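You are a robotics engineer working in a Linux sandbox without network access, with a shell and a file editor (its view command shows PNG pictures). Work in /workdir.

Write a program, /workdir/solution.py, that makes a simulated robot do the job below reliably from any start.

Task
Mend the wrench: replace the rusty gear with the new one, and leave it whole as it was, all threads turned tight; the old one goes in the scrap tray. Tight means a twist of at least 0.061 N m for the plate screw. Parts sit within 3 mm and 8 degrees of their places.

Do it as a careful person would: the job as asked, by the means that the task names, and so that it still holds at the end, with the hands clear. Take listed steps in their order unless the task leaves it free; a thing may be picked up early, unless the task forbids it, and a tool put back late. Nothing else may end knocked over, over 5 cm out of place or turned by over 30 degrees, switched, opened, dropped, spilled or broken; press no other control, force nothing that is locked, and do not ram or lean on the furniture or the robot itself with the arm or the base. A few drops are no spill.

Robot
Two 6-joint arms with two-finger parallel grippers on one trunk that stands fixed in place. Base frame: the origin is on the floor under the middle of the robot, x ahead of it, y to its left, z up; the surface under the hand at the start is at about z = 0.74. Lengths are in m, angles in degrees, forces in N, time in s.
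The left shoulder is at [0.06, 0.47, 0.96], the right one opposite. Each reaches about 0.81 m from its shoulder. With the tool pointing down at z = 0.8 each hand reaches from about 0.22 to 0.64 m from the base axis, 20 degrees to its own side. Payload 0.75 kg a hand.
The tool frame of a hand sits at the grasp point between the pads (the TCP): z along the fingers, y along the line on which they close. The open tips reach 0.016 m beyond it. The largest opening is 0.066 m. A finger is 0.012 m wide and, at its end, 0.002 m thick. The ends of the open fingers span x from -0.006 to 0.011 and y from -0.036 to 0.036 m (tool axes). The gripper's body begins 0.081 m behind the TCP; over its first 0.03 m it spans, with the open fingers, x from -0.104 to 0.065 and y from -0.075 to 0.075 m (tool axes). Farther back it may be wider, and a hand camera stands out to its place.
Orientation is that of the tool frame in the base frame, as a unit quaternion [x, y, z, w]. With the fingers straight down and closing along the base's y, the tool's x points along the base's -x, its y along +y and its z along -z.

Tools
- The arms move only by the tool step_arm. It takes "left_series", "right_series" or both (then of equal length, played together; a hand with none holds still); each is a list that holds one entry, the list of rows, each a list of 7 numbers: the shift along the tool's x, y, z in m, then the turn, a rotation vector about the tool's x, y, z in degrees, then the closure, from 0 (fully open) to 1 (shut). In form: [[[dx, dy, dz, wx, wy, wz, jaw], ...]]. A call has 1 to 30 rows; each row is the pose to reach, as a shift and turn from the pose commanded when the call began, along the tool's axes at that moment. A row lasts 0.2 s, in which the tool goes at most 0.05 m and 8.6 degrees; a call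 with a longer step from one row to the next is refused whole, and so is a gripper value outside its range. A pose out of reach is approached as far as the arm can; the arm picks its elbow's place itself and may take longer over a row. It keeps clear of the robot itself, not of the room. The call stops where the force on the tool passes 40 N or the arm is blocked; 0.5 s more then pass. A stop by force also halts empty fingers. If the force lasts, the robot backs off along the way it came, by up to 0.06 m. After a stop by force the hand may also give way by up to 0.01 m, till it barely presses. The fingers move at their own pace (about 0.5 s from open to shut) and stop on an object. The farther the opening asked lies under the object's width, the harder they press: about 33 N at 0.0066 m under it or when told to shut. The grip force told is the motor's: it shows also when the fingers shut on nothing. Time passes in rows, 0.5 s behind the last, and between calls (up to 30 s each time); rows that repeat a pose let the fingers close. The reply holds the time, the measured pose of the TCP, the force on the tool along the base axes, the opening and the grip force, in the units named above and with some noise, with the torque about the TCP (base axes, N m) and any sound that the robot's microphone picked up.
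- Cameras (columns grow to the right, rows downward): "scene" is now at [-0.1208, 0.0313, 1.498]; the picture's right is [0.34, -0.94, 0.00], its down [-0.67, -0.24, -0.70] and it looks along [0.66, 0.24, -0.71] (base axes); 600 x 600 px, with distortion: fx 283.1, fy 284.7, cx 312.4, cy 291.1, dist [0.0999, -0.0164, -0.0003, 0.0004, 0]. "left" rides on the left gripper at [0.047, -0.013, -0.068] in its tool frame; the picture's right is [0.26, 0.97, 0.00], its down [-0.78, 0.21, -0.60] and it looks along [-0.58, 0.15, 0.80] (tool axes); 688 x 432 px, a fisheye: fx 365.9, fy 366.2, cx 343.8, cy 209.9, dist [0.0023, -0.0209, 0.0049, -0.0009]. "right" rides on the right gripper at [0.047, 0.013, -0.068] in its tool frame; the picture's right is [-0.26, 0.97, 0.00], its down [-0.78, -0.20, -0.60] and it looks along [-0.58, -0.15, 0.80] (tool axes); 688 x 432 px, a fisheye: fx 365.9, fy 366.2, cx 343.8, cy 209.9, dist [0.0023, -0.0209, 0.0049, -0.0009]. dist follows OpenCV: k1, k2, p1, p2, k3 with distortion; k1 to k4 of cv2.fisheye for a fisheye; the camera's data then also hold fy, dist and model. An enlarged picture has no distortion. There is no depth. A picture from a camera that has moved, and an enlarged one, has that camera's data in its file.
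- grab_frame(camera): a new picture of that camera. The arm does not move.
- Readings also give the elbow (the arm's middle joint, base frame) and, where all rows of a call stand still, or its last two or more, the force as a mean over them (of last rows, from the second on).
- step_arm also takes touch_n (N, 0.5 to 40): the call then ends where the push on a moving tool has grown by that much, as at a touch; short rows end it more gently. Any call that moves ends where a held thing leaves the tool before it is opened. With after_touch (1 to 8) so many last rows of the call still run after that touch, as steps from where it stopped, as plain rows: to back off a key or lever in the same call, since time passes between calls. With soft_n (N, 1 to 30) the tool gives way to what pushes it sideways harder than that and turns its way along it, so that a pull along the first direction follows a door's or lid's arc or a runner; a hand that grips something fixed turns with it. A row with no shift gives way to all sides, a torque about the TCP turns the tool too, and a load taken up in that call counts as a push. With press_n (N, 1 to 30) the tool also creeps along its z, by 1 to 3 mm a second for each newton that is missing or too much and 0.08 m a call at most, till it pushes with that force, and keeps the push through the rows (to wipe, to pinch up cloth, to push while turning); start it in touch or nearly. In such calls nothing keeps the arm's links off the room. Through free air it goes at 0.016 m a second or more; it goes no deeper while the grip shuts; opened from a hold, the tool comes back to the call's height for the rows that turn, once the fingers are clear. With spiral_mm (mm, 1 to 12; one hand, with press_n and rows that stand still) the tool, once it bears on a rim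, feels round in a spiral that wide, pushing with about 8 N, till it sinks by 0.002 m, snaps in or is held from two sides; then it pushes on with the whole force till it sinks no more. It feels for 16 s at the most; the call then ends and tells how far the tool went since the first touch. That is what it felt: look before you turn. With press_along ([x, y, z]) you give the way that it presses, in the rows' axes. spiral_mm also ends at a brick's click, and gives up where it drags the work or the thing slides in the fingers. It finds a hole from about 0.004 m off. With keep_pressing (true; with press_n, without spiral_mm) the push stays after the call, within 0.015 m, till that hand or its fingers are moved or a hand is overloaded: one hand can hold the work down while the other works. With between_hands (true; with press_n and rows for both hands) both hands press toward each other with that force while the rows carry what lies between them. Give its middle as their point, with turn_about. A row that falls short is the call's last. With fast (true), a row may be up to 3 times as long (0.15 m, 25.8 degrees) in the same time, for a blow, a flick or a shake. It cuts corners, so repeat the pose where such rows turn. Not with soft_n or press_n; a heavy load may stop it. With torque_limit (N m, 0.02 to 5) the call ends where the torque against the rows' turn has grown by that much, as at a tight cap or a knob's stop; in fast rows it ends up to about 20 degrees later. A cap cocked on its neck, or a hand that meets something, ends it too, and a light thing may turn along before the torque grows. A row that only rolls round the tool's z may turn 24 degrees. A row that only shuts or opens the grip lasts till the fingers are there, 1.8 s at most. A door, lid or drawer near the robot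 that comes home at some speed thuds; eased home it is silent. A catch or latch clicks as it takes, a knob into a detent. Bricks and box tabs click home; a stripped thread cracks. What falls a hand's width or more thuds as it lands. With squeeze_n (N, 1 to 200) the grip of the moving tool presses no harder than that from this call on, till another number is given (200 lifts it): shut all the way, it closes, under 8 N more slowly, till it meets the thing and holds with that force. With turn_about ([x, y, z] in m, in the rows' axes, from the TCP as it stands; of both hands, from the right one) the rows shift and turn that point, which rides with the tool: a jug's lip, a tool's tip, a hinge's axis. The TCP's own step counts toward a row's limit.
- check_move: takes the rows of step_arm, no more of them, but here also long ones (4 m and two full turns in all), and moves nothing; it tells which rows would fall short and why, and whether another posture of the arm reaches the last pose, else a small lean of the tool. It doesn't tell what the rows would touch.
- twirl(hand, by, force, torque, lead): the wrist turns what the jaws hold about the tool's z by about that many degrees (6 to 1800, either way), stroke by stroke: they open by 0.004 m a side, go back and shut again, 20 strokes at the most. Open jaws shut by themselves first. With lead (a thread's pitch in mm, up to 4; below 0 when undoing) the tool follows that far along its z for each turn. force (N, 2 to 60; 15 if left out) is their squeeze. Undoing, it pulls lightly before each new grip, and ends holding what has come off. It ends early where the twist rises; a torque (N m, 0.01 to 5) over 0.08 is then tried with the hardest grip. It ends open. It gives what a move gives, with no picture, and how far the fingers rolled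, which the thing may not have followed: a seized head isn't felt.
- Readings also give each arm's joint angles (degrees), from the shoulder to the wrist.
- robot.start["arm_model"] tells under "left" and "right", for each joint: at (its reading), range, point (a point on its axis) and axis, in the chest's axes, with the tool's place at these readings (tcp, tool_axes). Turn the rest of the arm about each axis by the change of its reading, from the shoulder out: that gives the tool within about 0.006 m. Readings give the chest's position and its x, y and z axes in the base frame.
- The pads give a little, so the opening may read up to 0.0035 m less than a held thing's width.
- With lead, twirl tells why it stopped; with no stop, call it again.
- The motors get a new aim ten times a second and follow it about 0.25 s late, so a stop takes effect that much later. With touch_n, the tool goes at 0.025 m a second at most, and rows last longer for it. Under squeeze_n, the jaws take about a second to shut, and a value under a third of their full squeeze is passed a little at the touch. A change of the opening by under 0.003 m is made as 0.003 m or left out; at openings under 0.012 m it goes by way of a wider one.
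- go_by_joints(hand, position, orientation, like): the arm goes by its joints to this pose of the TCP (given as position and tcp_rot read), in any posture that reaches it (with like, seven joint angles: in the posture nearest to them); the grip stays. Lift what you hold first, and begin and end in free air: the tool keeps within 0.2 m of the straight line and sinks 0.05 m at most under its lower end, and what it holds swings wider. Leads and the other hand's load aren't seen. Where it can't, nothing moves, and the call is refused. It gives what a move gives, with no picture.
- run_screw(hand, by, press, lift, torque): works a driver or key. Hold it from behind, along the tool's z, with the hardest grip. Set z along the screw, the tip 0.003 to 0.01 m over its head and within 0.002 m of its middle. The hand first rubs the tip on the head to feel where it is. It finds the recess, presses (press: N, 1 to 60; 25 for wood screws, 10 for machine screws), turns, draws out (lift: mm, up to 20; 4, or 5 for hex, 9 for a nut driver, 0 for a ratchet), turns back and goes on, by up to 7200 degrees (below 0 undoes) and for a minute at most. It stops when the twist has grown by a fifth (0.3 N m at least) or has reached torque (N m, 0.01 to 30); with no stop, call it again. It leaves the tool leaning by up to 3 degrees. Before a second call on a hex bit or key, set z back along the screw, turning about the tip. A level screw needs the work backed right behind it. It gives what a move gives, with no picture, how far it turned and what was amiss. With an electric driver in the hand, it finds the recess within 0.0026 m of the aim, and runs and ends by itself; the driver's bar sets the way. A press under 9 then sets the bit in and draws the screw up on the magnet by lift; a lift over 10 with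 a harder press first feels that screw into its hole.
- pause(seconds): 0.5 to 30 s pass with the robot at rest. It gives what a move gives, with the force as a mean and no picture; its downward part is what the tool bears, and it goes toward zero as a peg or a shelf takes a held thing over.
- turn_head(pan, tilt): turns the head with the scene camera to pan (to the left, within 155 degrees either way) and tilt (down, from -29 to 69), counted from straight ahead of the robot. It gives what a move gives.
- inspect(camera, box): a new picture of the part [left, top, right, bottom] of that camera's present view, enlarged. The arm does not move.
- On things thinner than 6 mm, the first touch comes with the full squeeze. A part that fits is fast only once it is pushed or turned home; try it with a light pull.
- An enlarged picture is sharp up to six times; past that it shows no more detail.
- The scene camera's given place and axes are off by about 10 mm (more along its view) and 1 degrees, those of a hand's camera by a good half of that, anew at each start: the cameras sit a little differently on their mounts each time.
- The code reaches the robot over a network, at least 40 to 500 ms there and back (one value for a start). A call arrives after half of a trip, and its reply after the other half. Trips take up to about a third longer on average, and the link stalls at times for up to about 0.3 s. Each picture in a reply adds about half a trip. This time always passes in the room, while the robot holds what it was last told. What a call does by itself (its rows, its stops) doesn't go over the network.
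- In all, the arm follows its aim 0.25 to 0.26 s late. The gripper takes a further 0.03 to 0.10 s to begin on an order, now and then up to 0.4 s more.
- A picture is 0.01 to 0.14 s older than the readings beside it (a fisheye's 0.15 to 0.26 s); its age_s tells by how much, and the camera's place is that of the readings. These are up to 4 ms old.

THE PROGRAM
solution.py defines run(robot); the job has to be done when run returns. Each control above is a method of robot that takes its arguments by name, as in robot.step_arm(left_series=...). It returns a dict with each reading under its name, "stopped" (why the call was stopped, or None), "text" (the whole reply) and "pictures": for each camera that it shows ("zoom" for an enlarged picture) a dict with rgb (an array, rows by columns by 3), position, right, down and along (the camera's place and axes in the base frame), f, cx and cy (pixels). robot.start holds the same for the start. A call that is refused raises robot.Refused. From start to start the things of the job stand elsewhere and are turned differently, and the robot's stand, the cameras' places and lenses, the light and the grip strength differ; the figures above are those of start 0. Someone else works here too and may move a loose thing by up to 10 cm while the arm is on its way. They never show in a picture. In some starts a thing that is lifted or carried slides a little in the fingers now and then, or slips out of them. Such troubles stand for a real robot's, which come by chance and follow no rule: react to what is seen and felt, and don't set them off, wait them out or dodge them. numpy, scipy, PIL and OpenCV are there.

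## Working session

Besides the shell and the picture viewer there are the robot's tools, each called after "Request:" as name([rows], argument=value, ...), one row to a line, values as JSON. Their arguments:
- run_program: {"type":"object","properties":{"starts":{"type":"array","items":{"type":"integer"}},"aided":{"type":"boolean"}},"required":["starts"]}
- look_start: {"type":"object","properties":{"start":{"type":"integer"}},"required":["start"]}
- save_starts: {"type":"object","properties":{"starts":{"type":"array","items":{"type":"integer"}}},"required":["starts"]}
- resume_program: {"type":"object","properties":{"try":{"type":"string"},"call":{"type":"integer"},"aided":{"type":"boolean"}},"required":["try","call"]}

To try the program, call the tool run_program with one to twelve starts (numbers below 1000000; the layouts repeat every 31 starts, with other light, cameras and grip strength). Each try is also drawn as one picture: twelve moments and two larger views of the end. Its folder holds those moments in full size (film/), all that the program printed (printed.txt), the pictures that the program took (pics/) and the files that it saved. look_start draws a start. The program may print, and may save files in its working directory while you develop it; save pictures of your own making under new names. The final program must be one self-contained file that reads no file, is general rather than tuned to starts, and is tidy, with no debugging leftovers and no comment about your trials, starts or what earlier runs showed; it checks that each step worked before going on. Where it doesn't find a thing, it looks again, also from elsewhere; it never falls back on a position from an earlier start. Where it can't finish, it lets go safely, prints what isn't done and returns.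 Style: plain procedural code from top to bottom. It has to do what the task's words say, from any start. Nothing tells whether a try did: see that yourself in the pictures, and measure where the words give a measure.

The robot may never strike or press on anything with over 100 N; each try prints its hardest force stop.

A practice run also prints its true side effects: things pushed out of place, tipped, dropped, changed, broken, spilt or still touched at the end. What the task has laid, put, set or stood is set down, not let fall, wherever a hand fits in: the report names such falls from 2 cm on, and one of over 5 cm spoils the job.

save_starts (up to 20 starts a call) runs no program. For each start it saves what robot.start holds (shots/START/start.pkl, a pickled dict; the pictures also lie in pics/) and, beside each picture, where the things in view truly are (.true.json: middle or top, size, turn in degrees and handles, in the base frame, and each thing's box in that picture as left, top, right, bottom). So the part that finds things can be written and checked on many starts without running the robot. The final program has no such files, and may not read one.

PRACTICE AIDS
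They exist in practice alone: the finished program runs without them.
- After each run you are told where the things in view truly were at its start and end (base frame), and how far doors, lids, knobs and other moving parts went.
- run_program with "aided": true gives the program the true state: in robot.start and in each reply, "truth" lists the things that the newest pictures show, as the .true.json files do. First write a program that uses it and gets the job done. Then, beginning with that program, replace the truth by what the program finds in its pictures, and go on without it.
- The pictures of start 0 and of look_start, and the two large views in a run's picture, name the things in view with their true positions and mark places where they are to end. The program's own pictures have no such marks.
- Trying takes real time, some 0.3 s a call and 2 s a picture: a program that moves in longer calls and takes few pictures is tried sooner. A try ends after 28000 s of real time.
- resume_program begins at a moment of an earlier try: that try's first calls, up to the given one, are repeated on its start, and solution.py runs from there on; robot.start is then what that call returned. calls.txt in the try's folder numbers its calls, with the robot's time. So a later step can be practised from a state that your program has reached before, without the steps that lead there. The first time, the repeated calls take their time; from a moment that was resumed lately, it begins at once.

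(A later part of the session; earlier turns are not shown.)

```bash
cd /workdir && ls -R src dev && cat src/a_math.py src/b_shape.py src/c_fit.py src/d_kin.py
```

```text
dev:
V.pkl
V2.pkl
V3.pkl
ba.py
base.py
e1.py
geo.py
kin.py
model0.py
mont.py
mounts.pkl
projpart.py
t1.py
t2.py
t3.py
t4.py
t5.py
t6.py
t7.py
t8.py

src:
a_math.py
b_shape.py
c_fit.py
d_kin.py
import cv2
import numpy as np
from scipy.ndimage import gaussian_filter1d, maximum_filter1d
from scipy.spatial import ConvexHull
from scipy.spatial.transform import Rotation

MM = 0.001
DEG = np.pi / 180
UP = np.array([0.0, 0.0, 1.0])


# ---------------------------------------------------------------- poses

def turn(vector):
    return Rotation.from_rotvec(vector).as_matrix()


def turn_vector(matrix):
    return Rotation.from_matrix(matrix[:3, :3]).as_rotvec()


def frame(place=(0, 0, 0), axes=None):
    pose = np.eye(4)
    pose[:3, 3] = place
    if axes is not None:
        pose[:3, :3] = axes
    return pose


def yawed(degrees):
    return frame(axes=turn(UP * degrees * DEG))


def inverse(pose):
    return frame(-pose[:3, :3].T @ pose[:3, 3], pose[:3, :3].T)


def carry(pose, points):
    return np.asarray(points, float) @ pose[:3, :3].T + pose[:3, 3]


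def nudged(pose, step):
    """The pose shifted, and turned about its own origin, along its parent's axes."""
    return frame(pose[:3, 3] + step[:3], turn(step[3:]) @ pose[:3, :3])


def gap(goal, pose):
    """The step that nudges pose onto goal."""
    return np.r_[goal[:3, 3] - pose[:3, 3], turn_vector(goal[:3, :3] @ pose[:3, :3].T)]


def unit(vectors):
    return vectors / (np.linalg.norm(vectors, axis=-1, keepdims=True) + 1e-12)


def squared_up(axes):
    u, _, v = np.linalg.svd(axes)
    return u @ v


def spread(shift_mm, turn_deg):
    """A pose covariance from standard deviations, one number or three for each half."""
    return np.diag(np.r_[np.ones(3) * shift_mm * MM, np.ones(3) * turn_deg * DEG] ** 2)


# ---------------------------------------------------------------- cameras

def told_camera(picture):
    axes = np.array([picture["right"], picture["down"], picture["along"]]).T
    return frame(picture["position"], squared_up(axes))


def project(picture, points):
    """Pixels of points given in the camera's own axes."""
    x, y, z = np.moveaxis(np.asarray(points, float), -1, 0)
    k = picture.get("dist")
    if picture.get("model") == "fisheye":
        r = np.hypot(x, y) + 1e-12
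        angle = np.arctan2(r, z)
        scale = angle * np.polyval([k[3], k[2], k[1], k[0], 1], np.minimum(angle, 1.3) ** 2) / r
        x, y = x * scale, y * scale
    else:
        x, y = x / np.maximum(z, 1e-4), y / np.maximum(z, 1e-4)
        if k is not None:
            r2 = np.minimum(x * x + y * y, 3.0)
            scale = np.polyval([k[4], k[1], k[0], 1], r2)
            x, y = (x * scale + 2 * k[2] * x * y + k[3] * (r2 + 2 * x * x),
                    y * scale + 2 * k[3] * x * y + k[2] * (r2 + 2 * y * y))
    return np.stack([picture["f"] * x + picture["cx"] - 0.5,
                     picture.get("fy", picture["f"]) * y + picture["cy"] - 0.5], -1)


# ---------------------------------------------------------------- shapes
# A shape is a list of pieces. A piece has edge samples (point, tangent, the normals of the two
# faces that meet there, fillet, look as an outline, look as a crease) and may hide what is behind it.

NONE, WOOD, MAT, RED, DARK, LIGHT, ANY, RUST, STEEL = range(9)


def disc(radius, centre=(0, 0), count=48):
    angle = (np.arange(count) + 0.5) * 2 * np.pi / count
    return np.array(centre) + radius * np.stack([np.cos(angle), np.sin(angle)], 1)


def oblong(x0, x1, y0, y1):
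    return np.array([[x0, y0], [x1, y0], [x1, y1], [x0, y1]])


def pear(big, small, length):
    """The outline round a circle at the origin and a smaller one that lies length along -y."""
    lean = np.arcsin((big - small) / length)
    upper = np.linspace(-lean, np.pi + lean, 40)
    lower = np.linspace(np.pi + lean, 2 * np.pi - lean, 30)
    return np.vstack([big * np.stack([np.cos(upper), np.sin(upper)], 1),
                      small * np.stack([np.cos(lower), np.sin(lower)], 1) - [0, length]])


def edge(a, b, first, second, outline, crease=NONE, fillet=0.0, pitch=1.5 * MM):
    a, b = np.asarray(a, float), np.asarray(b, float)
    count = int(np.linalg.norm(b - a) / pitch + 0.437) or 1
    points = a + (np.arange(count)[:, None] + 0.5) / count * (b - a)
    rest = np.r_[unit(b - a), first, second, fillet, outline, crease]
    return np.hstack([points, np.tile(rest, (count, 1))])


def piece(edges=(), corners=None):
    return {"edges": np.vstack([np.zeros((0, 15)), *edges]),
            "corners": corners,
            "planes": None if corners is None else np.unique(ConvexHull(corners).equations.round(7), axis=0)}


def prism(outline, z0, z1, top=NONE, side=NONE, foot=NONE, crease=NONE, fillet=0.0, pitch=1.5 * MM):
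    """An upright convex prism; top, side, foot and crease tell how those edges look."""
    along = unit(np.roll(outline, -1, 0) - outline)
    normal = np.stack([along[:, 1], -along[:, 0], 0 * along[:, 0]], 1)
    before = np.roll(normal, 1, 0)
    core = outline - fillet * ((normal + before) / (1 + np.sum(normal * before, 1))[:, None])[:, :2]
    low, high = z0 + fillet, z1 - fillet
    edges = []
    for a, b, n, m in zip(core, np.roll(core, -1, 0), normal, before):
        edges.append(edge([*a, high], [*b, high], UP, n, top, crease, fillet, pitch))
        edges.append(edge([*a, low], [*b, low], -UP, n, foot, NONE, fillet, pitch))
        edges.append(edge([*a, low], [*a, high], m, n, side, NONE, fillet, pitch))
    edges = [e for e in edges if e[0, 13] or e[0, 14]]
    return piece(edges, np.array([[*p, z] for p in outline for z in (z0, z1)]))


def line_on_top(outline, z, look, pitch=1.5 * MM, closed=True):
    """A level line, such as a hole's rim; look tells how its inside differs from its outside."""
    edges = []
    for a, b in list(zip(outline, np.roll(outline, -1, 0)))[:None if closed else -1]:
        out = unit(np.array([b[1] - a[1], a[0] - b[0], 0]))
        edges.append(edge([*a, z], [*b, z], UP, unit(UP + 0.01 * out), NONE, look, 0.0, pitch))
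    return piece(edges)


def facing_edges(shape, pose, eye):
    """The edge samples of a shape that face the eye: points, tangents, outward directions, looks."""
    table = np.vstack([p["edges"] for p in shape])
    points, tangent, first, second = (table[:, i:i + 3] for i in (0, 3, 6, 9))
    sight = unit(carry(inverse(pose), eye) - points)
    a, b = np.sum(sight * first, 1), np.sum(sight * second, 1)
    outline = (a > 0) != (b > 0)
    look = np.where(outline, table[:, 13], np.where(a > 0, table[:, 14], NONE)).astype(int)
    out = unit(np.cross(tangent, sight))
    out *= np.sign(np.sum(out * np.where(outline[:, None], first + second, second - first), 1))[:, None]
    points = points + table[:, 12:13] * np.where(outline[:, None], out, unit(first + second))
    return carry(pose, points), tangent @ pose[:3, :3].T, out @ pose[:3, :3].T, look


def hidden(points, eye, shape, pose):
    """Which points lie behind the shape, seen from the eye."""
    back = inverse(pose)
    points, eye = carry(back, points), carry(back, eye)
    ray = eye - points
    sight = unit(ray)
    result = np.zeros(len(points), bool)
    for part in shape:
        if part["planes"] is None:
            continue
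        middle = part["corners"].mean(0)
        reach = np.linalg.norm(part["corners"] - middle, axis=1).max()
        near = np.flatnonzero(np.linalg.norm(np.cross(middle - points, sight), axis=1) < reach)
        height = points[near] @ part["planes"][:, :3].T + part["planes"][:, 3]
        rate = ray[near] @ part["planes"][:, :3].T + 1e-15
        crossing = -height / rate
        enter = np.where(rate < 0, crossing, 0).max(1, initial=0)
        leave = np.where(rate > 0, crossing, 1).min(1, initial=1)
        result[near] |= enter < leave
    return result


# ---------------------------------------------------------------- fitting shapes to pictures

def edge_strength(strip, look):
    """How much each place along the strips (inside to outside) looks like the wanted edge, 0 to 1."""
    slope = gaussian_filter1d(strip, 1.0, axis=1, order=1, mode="nearest")
    padded = np.pad(strip, ((0, 0), (3, 3), (0, 0)), mode="edge")
    inner, outer = padded[:, :-6] + 4, padded[:, 6:] + 4
    level = np.maximum(inner.mean(2), outer.mean(2)) + 12
    red, green, blue = np.moveaxis(slope, 2, 0)
    light = slope.mean(2)
    warm_in, warm_out = (np.log(c[..., 0] / c[..., 2]) for c in (inner, outer))
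    red_in, red_out = (np.log(c[..., 0] / c[..., 1]) for c in (inner, outer))
    size = np.linalg.norm(slope, axis=2) / np.sqrt(3)
    choices = {WOOD: (0.6 * (blue - red), (warm_in > 0.05) & (warm_out < 0.05)),
               MAT: (0.6 * (red - blue), (warm_in < -0.1) & (warm_out > warm_in + 0.2)),
               RED: (0.6 * (green - red), (red_in > 0.55) & (inner[..., 0] > 35)),
               RUST: (0.7 * (blue - red), (warm_in > 0.25) & (warm_out < warm_in - 0.2)),
               STEEL: (-light, (warm_in > warm_out + 0.08) & (warm_out < -0.05)),
               DARK: (light, True), LIGHT: (-light, True), ANY: (size, True)}
    response = np.zeros(size.shape)
    strength = np.zeros(size.shape)
    for kind, (value, fits) in choices.items():
        rows = look == kind
        response[rows] = value[rows]
        contrast = np.maximum(value * fits / level, 0)[rows]
        strength[rows] = contrast ** 2 / (contrast ** 2 + 0.06 ** 2)
    return response, strength


def edge_candidates(image, pixels, normals, look, reach):
    """For each sample, the offsets (px) and strengths of the likeliest edges along its normal."""
    steps = np.arange(-reach - 2, reach + 3)
    across = normals[:, ::-1] * [1, -1]
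    strip = 0
    for aside in (-2, -1, 0, 1, 2):
        at = (pixels + aside * across)[:, None] + steps[:, None] * normals[:, None]
        strip = strip + cv2.remap(image, at.astype(np.float32), None, cv2.INTER_LINEAR,
                                  borderMode=cv2.BORDER_REPLICATE) / 5
    response, strength = edge_strength(strip, look)
    strength[(response < maximum_filter1d(response, 3, axis=1)) | (strength < 0.08)] = 0
    strength[:, :2] = strength[:, -2:] = 0
    best = np.clip(np.argsort(-strength, 1)[:, :4], 1, len(steps) - 2)
    left, mid, right = (np.take_along_axis(response, best + i, 1) for i in (-1, 0, 1))
    fine = np.clip(0.5 * (right - left) / np.maximum(2 * mid - left - right, 1e-6), -0.5, 0.5)
    return steps[best] + fine, np.take_along_axis(strength, best, 1)


def samples_in_view(picture, camera, shape, pose, blockers):
    """The edge samples that the picture should show, with their pixels, normals and pixel gradients."""
    eye = camera[:3, 3]
    points, tangent, out, look = facing_edges(shape, pose, eye)
    back = inverse(camera)
    pixels = project(picture, carry(back, points))
    size = np.array(picture["rgb"].shape[1::-1])
    index = np.flatnonzero((look != NONE) & np.all((pixels > 4) & (pixels < size - 5), 1)
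                           & (carry(back, points)[:, 2] > 0.01))
    margin = np.linalg.norm(points[index] - eye, axis=1)[:, None] * 3 / picture["f"] * out[index]
    lifted = points[index] + 1.5 * MM * unit(eye - points[index])
    covered = np.zeros(len(index), bool)
    for other, other_pose in blockers:
        covered |= hidden(lifted + margin, eye, other, other_pose)
        if other is not shape:
            covered |= hidden(lifted - margin, eye, other, other_pose)
    index = index[~covered]
    points, pixels = points[index], pixels[index]
    slopes = np.stack([project(picture, carry(back, points + 1e-5 * axis)) - pixels for axis in np.eye(3)], 2) / 1e-5
    normals = unit(np.einsum("nij,nj->ni", slopes, tangent[index]))[:, ::-1] * [1, -1]
    normals *= np.sign(np.einsum("ni,nij,nj->n", normals, slopes, out[index]))[:, None]
    cell = np.c_[pixels // 4, np.round(normals)].astype(int)
    keep = np.sort(np.unique(cell, axis=0, return_index=True)[1])
    return {"index": index[keep], "points": points[keep], "pixels": pixels[keep], "normals": normals[keep],
            "look": look[index][keep], "gradient": np.einsum("ni,nij->nj", normals, slopes)[keep]}


def settle(rows, offsets, strengths, step, widths):
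    """Soft matching of samples to edges, from wide to narrow; step is in units of the prior."""
    for width in widths:
        miss = offsets - (rows @ step)[:, None]
        weight = strengths * np.exp(-0.5 * (miss / width) ** 2)
        weight /= weight.sum(1, keepdims=True) + 0.25
        noise = max(2.0, width) ** 2
        normal = rows.T @ (rows * weight.sum(1)[:, None]) / noise + np.eye(len(step))
        step = np.linalg.solve(normal, rows.T @ (weight * offsets).sum(1) / noise)
    miss = offsets - (rows @ step)[:, None]
    match = (strengths * np.exp(-0.5 * (miss / widths[-1]) ** 2)).max(1)
    return step, normal, match


def best_step(rows, offsets, strengths, step, doubt):
    """The step that puts most samples on edges, tried from several draws of the prior."""
    widths = np.geomspace(max(doubt / 2, 1.5), 1.0, 9)
    starts = [step]
    if doubt > 3:
        draws = np.random.default_rng(0).normal(size=(1500, len(step)))
        some = slice(None, None, len(rows) // 250 + 1)
        miss = offsets[some] - (draws @ rows[some].T)[:, :, None]
        score = (strengths[some] / (1 + (miss / (doubt / 4)) ** 2)).max(2).sum(1)
        starts += list(draws[np.argsort(-score)[:8]])
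    results = [settle(rows, offsets, strengths, s, widths if i == 0 else widths[2:]) for i, s in enumerate(starts)]
    return max(results, key=lambda r: r[2].sum() - r[0] @ r[0])


def root_of(covariance):
    values, vectors = np.linalg.eigh(covariance)
    keep = values > 1e-12
    return vectors[:, keep] * np.sqrt(values[keep])


def fit(pictures, camera, camera_doubt, things):
    """Fit one camera pose, and the poses of the things, to pictures taken from that pose.

    A thing has a shape, a pose and a doubt (covariance); one that rides has them in the camera's axes.
    Returns the camera's pose and doubt, and for each thing its pose, doubt, and samples shown and matched.
    """
    images = [p["rgb"].astype(np.float32) for p in pictures]
    roots = {"camera": root_of(camera_doubt), **{n: root_of(t["doubt"]) for n, t in things.items()}}
    ends = np.cumsum([r.shape[1] for r in roots.values()])
    slots = {n: slice(e - r.shape[1], e) for (n, r), e in zip(roots.items(), ends)}
    step, normal = np.zeros(ends[-1]), np.eye(ends[-1])
    owners, match = np.array([]), np.array([])
    doubt = None
    for _ in range(6):
        eye = nudged(camera, roots["camera"] @ step[slots["camera"]])
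        poses = {n: nudged(t["pose"], roots[n] @ step[slots[n]]) for n, t in things.items()}
        poses = {n: eye @ p if things[n].get("rides") else p for n, p in poses.items()}
        blockers = [(t["shape"], poses[n]) for n, t in things.items()]
        batches = []
        for picture, image in zip(pictures, images):
            for name, thing in things.items():
                seen = samples_in_view(picture, eye, thing["shape"], poses[name], blockers)
                if not len(seen["points"]):
                    continue
                g = seen["gradient"]
                rows = np.zeros((len(g), len(step)))
                axes = eye[:3, :3] if thing.get("rides") else np.eye(3)
                lever = np.cross(seen["points"] - poses[name][:3, 3], g)
                rows[:, slots[name]] = np.hstack([g @ axes, lever @ axes]) @ roots[name]
                if not thing.get("rides"):
                    rows[:, slots["camera"]] = -np.hstack([g, np.cross(seen["points"] - eye[:3, 3], g)]) @ roots["camera"]
                batches.append((name, image, seen, rows))
        if not batches:
            break
        rows = np.vstack([b[3] for b in batches])
        owners = np.concatenate([[b[0]] * len(b[3]) for b in batches])
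        first = doubt is None
        if first:
            doubt = max(np.median(np.linalg.norm(b[3], axis=1)) for b in batches)
        found = []
        for _, image, seen, block in batches:
            reach = 2.5 * (np.median(np.linalg.norm(block, axis=1)) if first else doubt)
            found.append(edge_candidates(image, seen["pixels"], seen["normals"], seen["look"], int(np.clip(reach, 5, 90))))
        offsets = np.vstack([f[0] for f in found]) + (rows @ step)[:, None]
        before = step
        step, normal, match = best_step(rows, offsets, np.vstack([f[1] for f in found]), step, doubt)
        moved = np.abs(rows @ (step - before)).max()
        if moved < 1 and doubt <= 3:
            break
        doubt = min(doubt / 2, max(moved / 3, 2))
    covariance = np.linalg.inv(normal)
    result = {}
    for name, root in roots.items():
        own = match[owners == name] if len(owners) else match
        result[name] = {"pose": nudged(camera if name == "camera" else things[name]["pose"], root @ step[slots[name]]),
                        "doubt": root @ covariance[slots[name], slots[name]] @ root.T,
                        "surprise": float(np.linalg.norm(step[slots[name]])),
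                        "shown": len(own), "matched": int(np.sum(own > 0.2))}
    return result


# ---------------------------------------------------------------- arm kinematics

JOINTS = [0, 1, 3, 4, 5, 6]


def arm_of(start, hand):
    model = start["arm_model"][hand]
    chest = frame(start["chest position"], squared_up(np.array(start["chest axes"]).T))
    return {"at": np.array(model["at"])[JOINTS] * DEG,
            "range": np.array(model["range"])[JOINTS] * DEG,
            "point": carry(chest, np.array(model["point"])[JOINTS]),
            "axis": unit(np.array(model["axis"])[JOINTS]) @ chest[:3, :3].T,
            "tool": chest @ frame(model["tcp"], squared_up(np.array(model["tool_axes"]).T))}


def forward(arm, angles):
    """The tool's pose at these joint angles, and its Jacobian."""
    pose, axes, points = np.eye(4), [], []
    spins = turn(arm["axis"] * (angles - arm["at"])[:, None])
    for axis, point, spin in zip(arm["axis"], arm["point"], spins):
        axes.append(pose[:3, :3] @ axis)
        points.append(carry(pose, point))
        pose = pose @ frame(point - spin @ point, spin)
    pose = pose @ arm["tool"]
    return pose, np.hstack([np.cross(axes, pose[:3, 3] - np.array(points)), axes]).T


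def angles_for(arm, goal, angles):
    """The joint angles nearest to the given ones that put the tool at, or near, the goal."""
    for _ in range(50):
        pose, jacobian = forward(arm, angles)
        error = gap(goal, pose)
        if np.abs(error).max() < 1e-6:
            break
        change = np.linalg.solve(jacobian.T @ jacobian + 1e-7 * np.eye(6), jacobian.T @ error)
        angles = np.clip(angles + change * min(1, 0.25 / np.abs(change).max()), *arm["range"].T)
    return angles
```

```bash
cd /workdir && cat dev/model0.py dev/t6.py dev/t8.py dev/base.py dev/geo.py dev/mont.py
```

```text
import sys,pickle,json,time
for f in ('a_math','b_shape','c_fit','d_kin'): exec(open(f'/workdir/src/{f}.py').read())
np.set_printoptions(precision=3, suppress=True, linewidth=200)
sys.path.insert(0,'/workdir/dev')
from geo import save,tile,dots,loadpic
PAR=dict(sby=4,mz=0,sx=12,sy=-50,sr=4.25,sh=37,bx0=-125,bx1=195,by0=-432,by1=288, sb0=33,sb1=43,sbw=12,sbh=10,eb0=33,eb1=43,ebw=10, hb0=15,hb1=25,hby=-238,he=-271,
 r1=107,r2=167,rw=3,rx0=-112,rx1=-52,rh=6,hx0=83,hx1=107,hy0=-272,hy1=-206,hh=9,fil=0.8,
 pR=30,pr=22,pl=44,bR=32,br=24,bl=44,ly=-29,lr=7,lw0=4,lw1=2.6,ll=25,lh=45,lh2=44.5,dw=9.5,dh=61,bossr=17,bossh=40,cr=12.7,ch=42)
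def build(P):
    p={k:v*MM for k,v in P.items()}; g=type('o',(),p)
    W=lambda o,h,pitch=1.5*MM:prism(o,0,h,WOOD,WOOD,WOOD,fillet=g.fil,pitch=pitch)
    board=[line_on_top(oblong(g.bx0,g.bx1,g.by0,g.by1),g.mz,MAT,pitch=8*MM),
      W(oblong(g.sb0,g.sb1,g.sby-g.sbw,g.sby+g.sbw),g.sbh),W(oblong(-g.sb1,-g.sb0,g.sby-g.sbw,g.sby+g.sbw),g.sbh),W(oblong(-g.ebw,g.ebw,g.eb0,g.eb1),g.sbh),
      W(oblong(g.hb0,g.hb1,g.hby-g.sbw,g.hby+g.sbw),g.sbh),W(oblong(-g.hb1,-g.hb0,g.hby-g.sbw,g.hby+g.sbw),g.sbh),W(oblong(-g.ebw,g.ebw,g.he-.01,g.he),g.sbh),
      W(oblong(g.rx0,g.rx1,g.r1-g.rw,g.r1+g.rw),g.rh),W(oblong(g.rx0,g.rx1,g.r2-g.rw,g.r2+g.rw),g.rh),W(oblong(g.hx0,g.hx1,g.hy0,g.hy1),g.hh)]
    body=[prism(pear(g.bR,g.br,g.bl),0,.028,top=ANY,crease=ANY),prism(oblong(-.014,.014,-.27,-.066),0,.028)]
    plate=[prism(pear(g.pR,g.pr,g.pl),.028,.032,top=ANY),prism(disc(g.bossr),.032,g.bossh,top=ANY)]
    lever=[prism(disc(g.lr,(0,g.ly)),.0325,g.lh,RED,RED,NONE,fillet=.5*MM,pitch=MM),prism(np.array([[-g.lw1,g.ly-g.ll],[g.lw1,g.ly-g.ll],[g.lw0,g.ly-.005],[-g.lw0,g.ly-.005]]),.0325,g.lh2,RED,RED,fillet=.5*MM,pitch=MM)]
    gear=[prism(oblong(-g.dw,g.dw,-g.dw,g.dw),g.ch,g.dh,RUST,RUST,fillet=1.5*MM),prism(disc(g.cr),.028,g.ch,RUST,fillet=MM)]
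    screws=[prism(disc(g.sr,(k*g.sx,g.sy),24),.032,g.sh,DARK,DARK,fillet=.5*MM,pitch=MM) for k in (-1,1)]
    return dict(screws=screws,board=board,body=body,plate=plate,lever=lever,gear=gear)
def fingers(w):
    out=[]
    for s in (-1,1):
        c=[[x,s*(w/2+y),z] for x,y,z in [(-.011,-.005,.021),(.011,-.005,.021),(-.011,.007,.021),(.011,.007,.021),(-.03,-.005,-.06),(.025,-.005,-.06),(-.03,.045,-.06),(.025,.045,-.06),(.02,.025,-.02)]]
        out.append(piece([],np.array(c)))
    return out
def overlay(pic,cam,things,res=None):
    im=(255*(pic['rgb']/255.)**.7).astype(np.uint8)
    poses={n:(res[n]['pose'] if res else t['pose']) for n,t in things.items()}
    poses={n:cam@p if things[n].get('rides') else p for n,p in poses.items()}
    bl=[(t['shape'],poses[n]) for n,t in things.items()]
    for n,t in things.items():
        s=samples_in_view(pic,cam,t['shape'],poses[n],bl)
        if len(s['points']):
            o,st=edge_candidates(pic['rgb'].astype(np.float32),s['pixels'],s['normals'],s['look'],5)
            ok=(st*np.exp(-.5*o**2)).max(1)>.2
            dots(im,s['pixels'][ok],(0,255,0),.8); dots(im,s['pixels'][~ok],(255,0,255),.8)
    return im
def read_pose(r,h='left'): return frame(r[h+'_position'],Rotation.from_quat(r[h+'_tcp_rot']).as_matrix())
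from model0 import *
from scipy.optimize import least_squares
np.set_printoptions(precision=2, suppress=True, linewidth=200)
V,P=pickle.load(open('V3.pkl','rb'))
OUT={}
for s in (0,1,3):
    st=pickle.load(open(f'/workdir/shots/{s}/start.pkl','rb')); arm=arm_of(st,'left')
    vs=[v for v in V if v['s']==s]
    Ms=[inverse(forward(arm,np.array(v['g'][0]['read']['left_joint angles'])[JOINTS]*DEG)[0])@told_camera(v['g'][0]['pic']) for v in vs]
    G=np.array([gap(m,Ms[0]) for m in Ms]); M0=nudged(Ms[0],G.mean(0)); print('told mount',M0[:3,3]*1000,turn_vector(M0)/DEG,G.std(0)/np.repeat([MM,DEG],3), 'start',(inverse(read_pose(st))@told_camera(st['pictures']['left']))[:3,3]*1000)
    Q=[angles_for(arm,told_camera(v['g'][0]['pic'])@inverse(M0),np.array(v['g'][0]['read']['left_joint angles'])[JOINTS]*DEG) for v in vs]
    U=np.repeat([MM,DEG],3)
    def grav(q):
        T,Jm=forward(arm,q); com=carry(T,[-.01,0,-.12]); 
        return (Jm[:3]+np.cross(Jm[3:].T,com-T[:3,3]).T)[2]
    def model(x,q):
        return nudged(forward(arm,q+x[:6]*DEG+x[15:21]*grav(q)*DEG)[0],np.r_[x[12:15]*MM,0,0,0])
    def res(x,raw=False):
        M=nudged(M0,x[6:12]*U); out=[]
        for v,q in zip(vs,Q):
            T=model(x,q); e=gap(v['cam'],T@M)/U
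            if raw: out.append(gap(v['cam']@inverse(M),T)/U); continue
            C=np.linalg.inv(v['H'])+np.diag([.1,.1,.1,.03,.03,.03])**2
            out.append(np.linalg.cholesky(np.linalg.inv(C)).T@e)
        if raw: return np.array(out)
        return np.r_[np.ravel(out),x[:5]/2,x[5]/3,x[6:9]/5,x[9:12]/.5,x[12:15]/3,x[15:]/3]
    r=least_squares(res,np.zeros(21),loss='soft_l1'); print(s,'off',r.x[:6],'mount',r.x[6:12],'base',r.x[12:15],'flex',r.x[15:])
    OUT[s]=nudged(M0,r.x[6:12]*U); print(OUT[s][:3,3]*1000,turn_vector(OUT[s])/DEG)
    for v,q,e in zip(vs,Q,res(r.x,True)):
        c=v['g'][0]['cmd']; qc=angles_for(arm,frame(c['p'],c['R']),q)
        if s!=1: print(e,'sd',np.sqrt(np.diag(np.linalg.inv(v['H'])))[:3].max().round(2),'q',(q/DEG).round(),'cmd-q',((qc-q)/DEG).round(1))
pickle.dump(OUT,open('mounts.pkl','wb'))
from ba import *
Ms=pickle.load(open('mounts.pkl','rb'))
F=dict(zt=16,x0=-2,x1=8,yi=0,th=2,sy=.06,so=.5,s0=.17,s1=.17)
def finger(P,sign,L=.04):
    g=type('o',(),{k:v*MM for k,v in P.items()}); L=L*1000
    tip=np.array([[g.x0,g.yi,g.zt],[g.x1,g.yi,g.zt],[g.x1,g.yi+g.th,g.zt],[g.x0,g.yi+g.th,g.zt]])
    root=tip+np.array([[-g.s0,g.sy,-MM],[g.s1,g.sy,-MM],[g.s1+g.s2,g.so,-MM],[-g.s0,g.so,-MM]])*L
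    tip=tip*[1,sign,1]; root=root*[1,sign,1]; mid=np.vstack([tip,root]).mean(0)
    n=unit(np.cross(np.roll(tip,-1,0)-tip,root-tip)); n*=np.sign(np.sum(n*(tip-mid),1))[:,None]
    E=[edge(tip[i],tip[(i+1)%4],UP,n[i],DARK,pitch=.5*MM) for i in range(4)]+[edge(tip[i],root[i],n[i-1],n[i],DARK,pitch=MM) for i in range(4)]
    return [piece(E,np.vstack([tip,root]))]
F['s2']=0
def build(P): return dict(a=finger(P,1),b=finger(P,-1))
V=[]
for s in (0,1,3):
    L=pickle.load(open(f'/workdir/runs/006_start{s}/log.pkl','rb'))
    for i in range(0,8,2): V.append(dict(s=s,g=L[i:i+2],cam=Ms[s],w=L[i]['read']['left_width']))
def things_of(v,sh): return dict(a=dict(shape=sh['a'],pose=frame([0,v['w']/2,0])),b=dict(shape=sh['b'],pose=frame([0,-v['w']/2,0])))
from scipy.optimize import least_squares
free=[k for k in F if k!='zt']; U=np.repeat([MM,DEG],3); X=np.zeros((3,6))
for width in (12,8,5,3,2,1.5,1,1,1):
    sh=build(F); A=[];B=[]; tot=good=0
    dE=[{n:(build({**F,k:F[k]+1e-5})[n][0]['edges']-sh[n][0]['edges'])[:,:3]/1e-5 for n in sh} for k in free]
    for v in V:
        si=(0,1,3).index(v['s']); cam=v['cam']=nudged(Ms[v['s']],X[si]*U); th=things_of(v,sh)
        for l in v['g']:
            for n,t in th.items():
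                s=samples_in_view(l['pic'],cam,t['shape'],t['pose'],[(t['shape'],t['pose']) for t in th.values()])
                o,st=edge_candidates(l['pic']['rgb'].astype(np.float32),s['pixels'],s['normals'],s['look'],int(3*width)+1)
                wt=st*np.exp(-.5*(o/width)**2); wt/=wt.sum(1,keepdims=True)+.25; w=np.sqrt(wt.sum(1)+1e-9); g=s['gradient']
                Jm=np.zeros((len(g),len(free)+18))
                for j in range(len(free)): Jm[:,j]=np.sum(g*dE[j][n][s['index']],1)
                Jm[:,len(free)+6*si:][:,:6]=-np.hstack([g*MM,np.cross(s['points']-cam[:3,3],g)*DEG])
                A.append(Jm*w[:,None]/2/width); B.append((wt*o).sum(1)/w/2/width); tot+=len(g); good+=(w>.5).sum()
    pr=np.tile(1/np.array([.05,.05,3,.02,.02,1]),3)
    A.append(np.c_[np.zeros((18,len(free))),np.diag(pr)]); B.append(-X.ravel()*pr)
    d=np.linalg.lstsq(np.vstack(A),np.concatenate(B),rcond=None)[0]
    for j,k in enumerate(free): F[k]+=d[j]
    X+=d[len(free):].reshape(3,6); print(width,good/tot,np.concatenate(B).std()*2*width)
print({k:round(float(v),3) for k,v in F.items()}); print(X)
sh=build(F); save('m.png',tile([overlay(V[i]['g'][1]['pic'],V[i]['cam'],things_of(V[i],sh))[:450] for i in (0,6,11)],3))
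print([v['w'] for v in V])
import numpy as np, cv2, pickle, json, time
from scipy.spatial.transform import Rotation as Rot
np.set_printoptions(precision=4, suppress=True, linewidth=200)
DOWN = np.diag([-1.0, 1.0, -1.0])
def rz(a): return Rot.from_euler('z', a, degrees=True).as_matrix()
def ry(a): return Rot.from_euler('y', a, degrees=True).as_matrix()
def rx(a): return Rot.from_euler('x', a, degrees=True).as_matrix()
def rv(R): return Rot.from_matrix(R).as_rotvec(degrees=True)
def vr(v): return Rot.from_rotvec(v, degrees=True).as_matrix()
S = {}
def pose(r, h): return np.array(r[h+'_position']), Rot.from_quat(r[h+'_tcp_rot']).as_matrix()
def init(robot):
    S['robot'] = robot; S['last'] = robot.start
    for h in ('left', 'right'):
        p, R = pose(robot.start, h)
        S[h] = dict(p=p, R=R, jaw=0.0)
def show(r, h, tag=''):
    p, R = pose(r, h)
    print(tag, h, 't', r['t'], 'p', p, 'err', (p-S[h]['p'])*1000, 'rerr', rv(R@S[h]['R'].T).round(2), 'F', r[h+'_contact_force'], 'T', r[h+'_wrist_torque'], 'w', r[h+'_width'], r[h+'_finger_force'], 'q', r[h+'_joint angles'], r['stopped'])
def move(h, p=None, R=None, jaw=None, step=0.03, turn=8.0, hold=0, **kw):
    a = S[h]
    p = a['p'] if p is None else np.array(p, float); R = a['R'] if R is None else R; jaw = a['jaw'] if jaw is None else jaw
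    while True:
        d = a['R'].T@(p-a['p']); w = rv(a['R'].T@R)
        n = max(1, int(np.ceil(max(np.linalg.norm(d)/step, np.linalg.norm(w)/turn))))
        m = min(n, 30-hold)
        rows = [[*(d*k/n), *(w*k/n), jaw] for k in range(1, m+1)]
        rows += [rows[-1]]*hold
        rows = [[float(x) for x in r] for r in rows]
        r = S['robot'].step_arm(**{h+'_series': [rows]}, **kw)
        a['p'] = a['p']+a['R']@d*m/n; a['R'] = a['R']@vr(w*m/n); a['jaw'] = jaw
        S['last'] = r
        if m == n or r['stopped']: break
    show(r, h)
    return r
import sys; sys.path.insert(0,'/workdir/dev')
from base import *
def cam_of(pic):
    R=np.array([pic['right'],pic['down'],pic['along']]).T
    u,_,v=np.linalg.svd(R)
    return np.array(pic['position'],float),u@v
def proj(pic,X):
    X=np.asarray(X,float)
    z=X[...,2]
    m=pic.get('model')
    if m=='fisheye':
        r=np.hypot(X[...,0],X[...,1])+1e-12; th=np.arctan2(r,z); k=pic['dist']; t2=th*th
        s=th*(1+t2*(k[0]+t2*(k[1]+t2*(k[2]+t2*k[3]))))/r
        x,y=X[...,0]*s,X[...,1]*s
    else:
        z=np.maximum(z,1e-4)
        x,y=X[...,0]/z,X[...,1]/z
        if m=='radial':
            k=pic['dist']; r2=x*x+y*y; s=1+r2*(k[0]+r2*(k[1]+r2*k[4]))
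            x,y=x*s+2*k[2]*x*y+k[3]*(r2+2*x*x),y*s+k[2]*(r2+2*y*y)+2*k[3]*x*y
    return np.stack([pic['f']*x+pic['cx'],pic.get('fy',pic['f'])*y+pic['cy']],-1)
def rectify(pic,c,R,z,x0,x1,y0,y1,res):
    xs=np.arange(x1,x0,-res); ys=np.arange(y1,y0,-res)
    P=np.stack(np.broadcast_arrays(xs[:,None],ys[None],z),-1)
    uv=proj(pic,(P-c)@R).astype(np.float32)
    return cv2.remap(pic['rgb'],uv[...,0],uv[...,1],cv2.INTER_CUBIC)
def circle(c,r,n=48):
    a=np.linspace(0,2*np.pi,n,endpoint=False)
    return np.array(c)+r*np.stack([np.cos(a),np.sin(a),0*a],1)
def loadpic(f):
    d=json.load(open(f[:-4]+'.json')); d['rgb']=cv2.imread(f)[...,::-1].copy(); return d
def save(f,im): cv2.imwrite('/workdir/pics/'+f,im[...,::-1] if im.ndim==3 else im)
def tile(ims,cols):
    h=max(i.shape[0] for i in ims); w=max(i.shape[1] for i in ims)
    W=np.zeros((h*((len(ims)+cols-1)//cols),w*cols,3),np.uint8)
    for k,i in enumerate(ims):
        if i.ndim==2: i=np.dstack([i]*3)
        W[k//cols*h:k//cols*h+i.shape[0],k%cols*w:k%cols*w+i.shape[1]]=i
    return W
def dots(im,uv,col=(0,255,0),r=1):
    for u in uv:
        if np.all(np.abs(u)<5000): cv2.circle(im,(int(u[0]*16),int(u[1]*16)),int(r*16),col,-1,cv2.LINE_AA,4)
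import sys
from PIL import Image, ImageDraw
# usage: mont.py cols size files...
cols=int(sys.argv[1]); sz=int(sys.argv[2]); fs=sys.argv[3:]
ims=[Image.open(f).convert('RGB') for f in fs]
ims=[im.resize((sz,int(sz*im.size[1]/im.size[0])),Image.LANCZOS) for im in ims]
h=max(im.size[1] for im in ims)
W=Image.new('RGB',(cols*sz,h*((len(ims)+cols-1)//cols)))
for i,(im,f) in enumerate(zip(ims,fs)):
    ImageDraw.Draw(im).text((3,3),f.split('/')[-1][:-4],fill=(255,255,0))
    W.paste(im,((i%cols)*sz,(i//cols)*h))
W.save('/workdir/pics/m.png')
```

```bash
cd /workdir && cat solution.py; ls runs runs/007_start0 | head -40; cat shots/0/*.true.json 2>/dev/null | head -100; ls shots/0 shots/0/*
```

```text
import numpy as np, cv2, pickle, json, time
from scipy.spatial.transform import Rotation as Rot
np.set_printoptions(precision=4, suppress=True, linewidth=200)
DOWN = np.diag([-1.0, 1.0, -1.0])
def rz(a): return Rot.from_euler('z', a, degrees=True).as_matrix()
def ry(a): return Rot.from_euler('y', a, degrees=True).as_matrix()
def rx(a): return Rot.from_euler('x', a, degrees=True).as_matrix()
def rv(R): return Rot.from_matrix(R).as_rotvec(degrees=True)
def vr(v): return Rot.from_rotvec(v, degrees=True).as_matrix()
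S = {}
def pose(r, h): return np.array(r[h+'_position']), Rot.from_quat(r[h+'_tcp_rot']).as_matrix()
def init(robot):
    S['robot'] = robot; S['last'] = robot.start
    for h in ('left', 'right'):
        p, R = pose(robot.start, h)
        S[h] = dict(p=p, R=R, jaw=0.0)
def show(r, h, tag=''):
    p, R = pose(r, h)
    print(tag, h, 't', r['t'], 'p', p, 'err', (p-S[h]['p'])*1000, 'rerr', rv(R@S[h]['R'].T).round(2), 'F', r[h+'_contact_force'], 'T', r[h+'_wrist_torque'], 'w', r[h+'_width'], r[h+'_finger_force'], 'q', r[h+'_joint angles'], r['stopped'])
def move(h, p=None, R=None, jaw=None, step=0.03, turn=8.0, hold=0, **kw):
    a = S[h]
    p = a['p'] if p is None else np.array(p, float); R = a['R'] if R is None else R; jaw = a['jaw'] if jaw is None else jaw
    while True:
        d = a['R'].T@(p-a['p']); w = rv(a['R'].T@R)
        n = max(1, int(np.ceil(max(np.linalg.norm(d)/step, np.linalg.norm(w)/turn))))
        m = min(n, 30-hold)
        rows = [[*(d*k/n), *(w*k/n), jaw] for k in range(1, m+1)]
        rows += [rows[-1]]*hold
        rows = [[float(x) for x in r] for r in rows]
        r = S['robot'].step_arm(**{h+'_series': [rows]}, **kw)
        a['p'] = a['p']+a['R']@d*m/n; a['R'] = a['R']@vr(w*m/n); a['jaw'] = jaw
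        S['last'] = r
        if m == n or r['stopped']: break
    show(r, h)
    return r
J = [0, 1, 3, 4, 5, 6]
def arm_model(start, h):
    m = start['arm_model'][h]; o = np.array([0, 0, 0.96])
    ax = np.array(m['axis'])[J]
    u, _, v = np.linalg.svd(np.array(m['tool_axes']).T)
    return dict(at=np.array(m['at'])[J], pt=np.array(m['point'])[J]+o, ax=ax/np.linalg.norm(ax, axis=1)[:, None], p=np.array(m['tcp'])+o, R=u@v, range=np.array(m['range'])[J])
def fk(m, q, jac=False):
    R = np.eye(3); t = np.zeros(3); A = []; P = []
    Rs = Rot.from_rotvec(m['ax']*np.radians(q-m['at'])[:, None]).as_matrix()
    for i in range(6):
        A.append(R@m['ax'][i]); P.append(R@m['pt'][i]+t)
        t = t+R@(m['pt'][i]-Rs[i]@m['pt'][i]); R = R@Rs[i]
    p = R@m['p']+t
    if jac:
        A = np.array(A); return p, R@m['R'], np.vstack([np.cross(A, p-np.array(P)).T, A.T])
    return p, R@m['R']
def ik(m, p, R, q):
    q = np.array(q, float)
    for _ in range(60):
        a, B, Jm = fk(m, q, True)
        e = np.r_[p-a, np.radians(rv(R@B.T))]
        if np.abs(e).max() < 1e-7: break
        d = np.degrees(np.linalg.solve(Jm.T@Jm+1e-8*np.eye(6), Jm.T@e))
        q = np.clip(q+d*min(1, 15/np.abs(d).max()), m['range'][:, 0], m['range'][:, 1])
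    return q
def cam_of(pic):
    R=np.array([pic['right'],pic['down'],pic['along']]).T
    u,_,v=np.linalg.svd(R)
    return np.array(pic['position'],float),u@v
def proj(pic,X):
    X=np.asarray(X,float)
    z=X[...,2]
    m=pic.get('model')
    if m=='fisheye':
        r=np.hypot(X[...,0],X[...,1])+1e-12; th=np.arctan2(r,z); k=pic['dist']; t2=th*th
        s=th*(1+t2*(k[0]+t2*(k[1]+t2*(k[2]+t2*k[3]))))/r
        x,y=X[...,0]*s,X[...,1]*s
    else:
        z=np.maximum(z,1e-4)
        x,y=X[...,0]/z,X[...,1]/z
        if m=='radial':
            k=pic['dist']; r2=x*x+y*y; s=1+r2*(k[0]+r2*(k[1]+r2*k[4]))
            x,y=x*s+2*k[2]*x*y+k[3]*(r2+2*x*x),y*s+k[2]*(r2+2*y*y)+2*k[3]*x*y
    return np.stack([pic['f']*x+pic['cx'],pic.get('fy',pic['f'])*y+pic['cy']],-1)
LOG=[]
def snap(robot, h, box=None):
    r = robot.grab_frame(camera=h) if box is None else robot.inspect(camera=h, box=[int(b) for b in box])
    pic = r['pictures'][h if box is None else 'zoom']
    LOG.append(dict(pic=pic, cam=h, box=box, read={k:v for k,v in S['last'].items() if k not in('pictures','truth')}, cmd=dict(S['left'])))
    return pic
def zoom(robot,h,pic,P,half):
    c,R=cam_of(pic); u=proj(pic,(np.array(P)-c)@R); H,W=pic['rgb'].shape[:2]
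    u=np.clip(u,half,[W-half,H-half])
    return snap(robot,h,[u[0]-half,u[1]-half,u[0]+half,u[1]+half])

_f=open('log.txt','w')
import builtins
def print(*a): builtins.print(*a,file=_f,flush=True)

def run(robot):
    init(robot)
    X=.415
    move('right', [0.25, -0.47, 1.0], DOWN)
    m=arm_model(robot.start,'left')
    p0=np.array([X,.04,.86]); rad=p0-[.06,.47,.86]; rad/=np.linalg.norm(rad); tan=np.cross([0,0,1],rad)
    r=move('left',p0-[0,0,.01],DOWN,jaw=0)
    r=move('left',p0,DOWN,jaw=0)
    q0=ik(m,S['left']['p'],S['left']['R'],np.array(r['left_joint angles'])[J])
    ID=[]
    def rec(tag,d,r): ID.append((tag,d,ik(m,S['left']['p'],S['left']['R'],q0),{k:v for k,v in r.items() if k not in('pictures','truth')}))
    ks=list(range(20))+list(range(20,-1,-1))
    for k in ks: rec('pitch',k,move('left',p0,vr(tan*.03*k)@DOWN,hold=4))
    for k in ks: rec('rad',k,move('left',p0+rad*k*.0001,DOWN,hold=4))
    for k in ks: rec('z',k,move('left',p0-[0,0,k*.0003],DOWN,hold=4))
    for k in ks: rec('tan',k,move('left',p0+tan*k*.0004,DOWN,hold=4))
    for k in ks: rec('lean',k,move('left',p0,vr(rad*.05*k)@DOWN,hold=4))
    pickle.dump((m,ID,rad,tan), open('id.pkl','wb'))
    print(robot.check_move(left_series=[[[0,0,0,0,0,0,0],[-.05,-.05,0,0,0,0,0]]])['text'])
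runs:
003_start0
004_start0
005_start0
005_start1
005_start3
006_start0
006_start1
006_start3
007_start0

runs/007_start0:
calls.txt
film
film.png
id.pkl
log.txt
pics
printed.txt
solution.py
shots/0/start.pkl

shots/0:
pics
start.pkl

shots/0/pics:
000_left.json
000_left.png
000_left.true.json
000_right.json
000_right.png
000_right.true.json
000_scene.json
000_scene.png
000_scene.true.json
```

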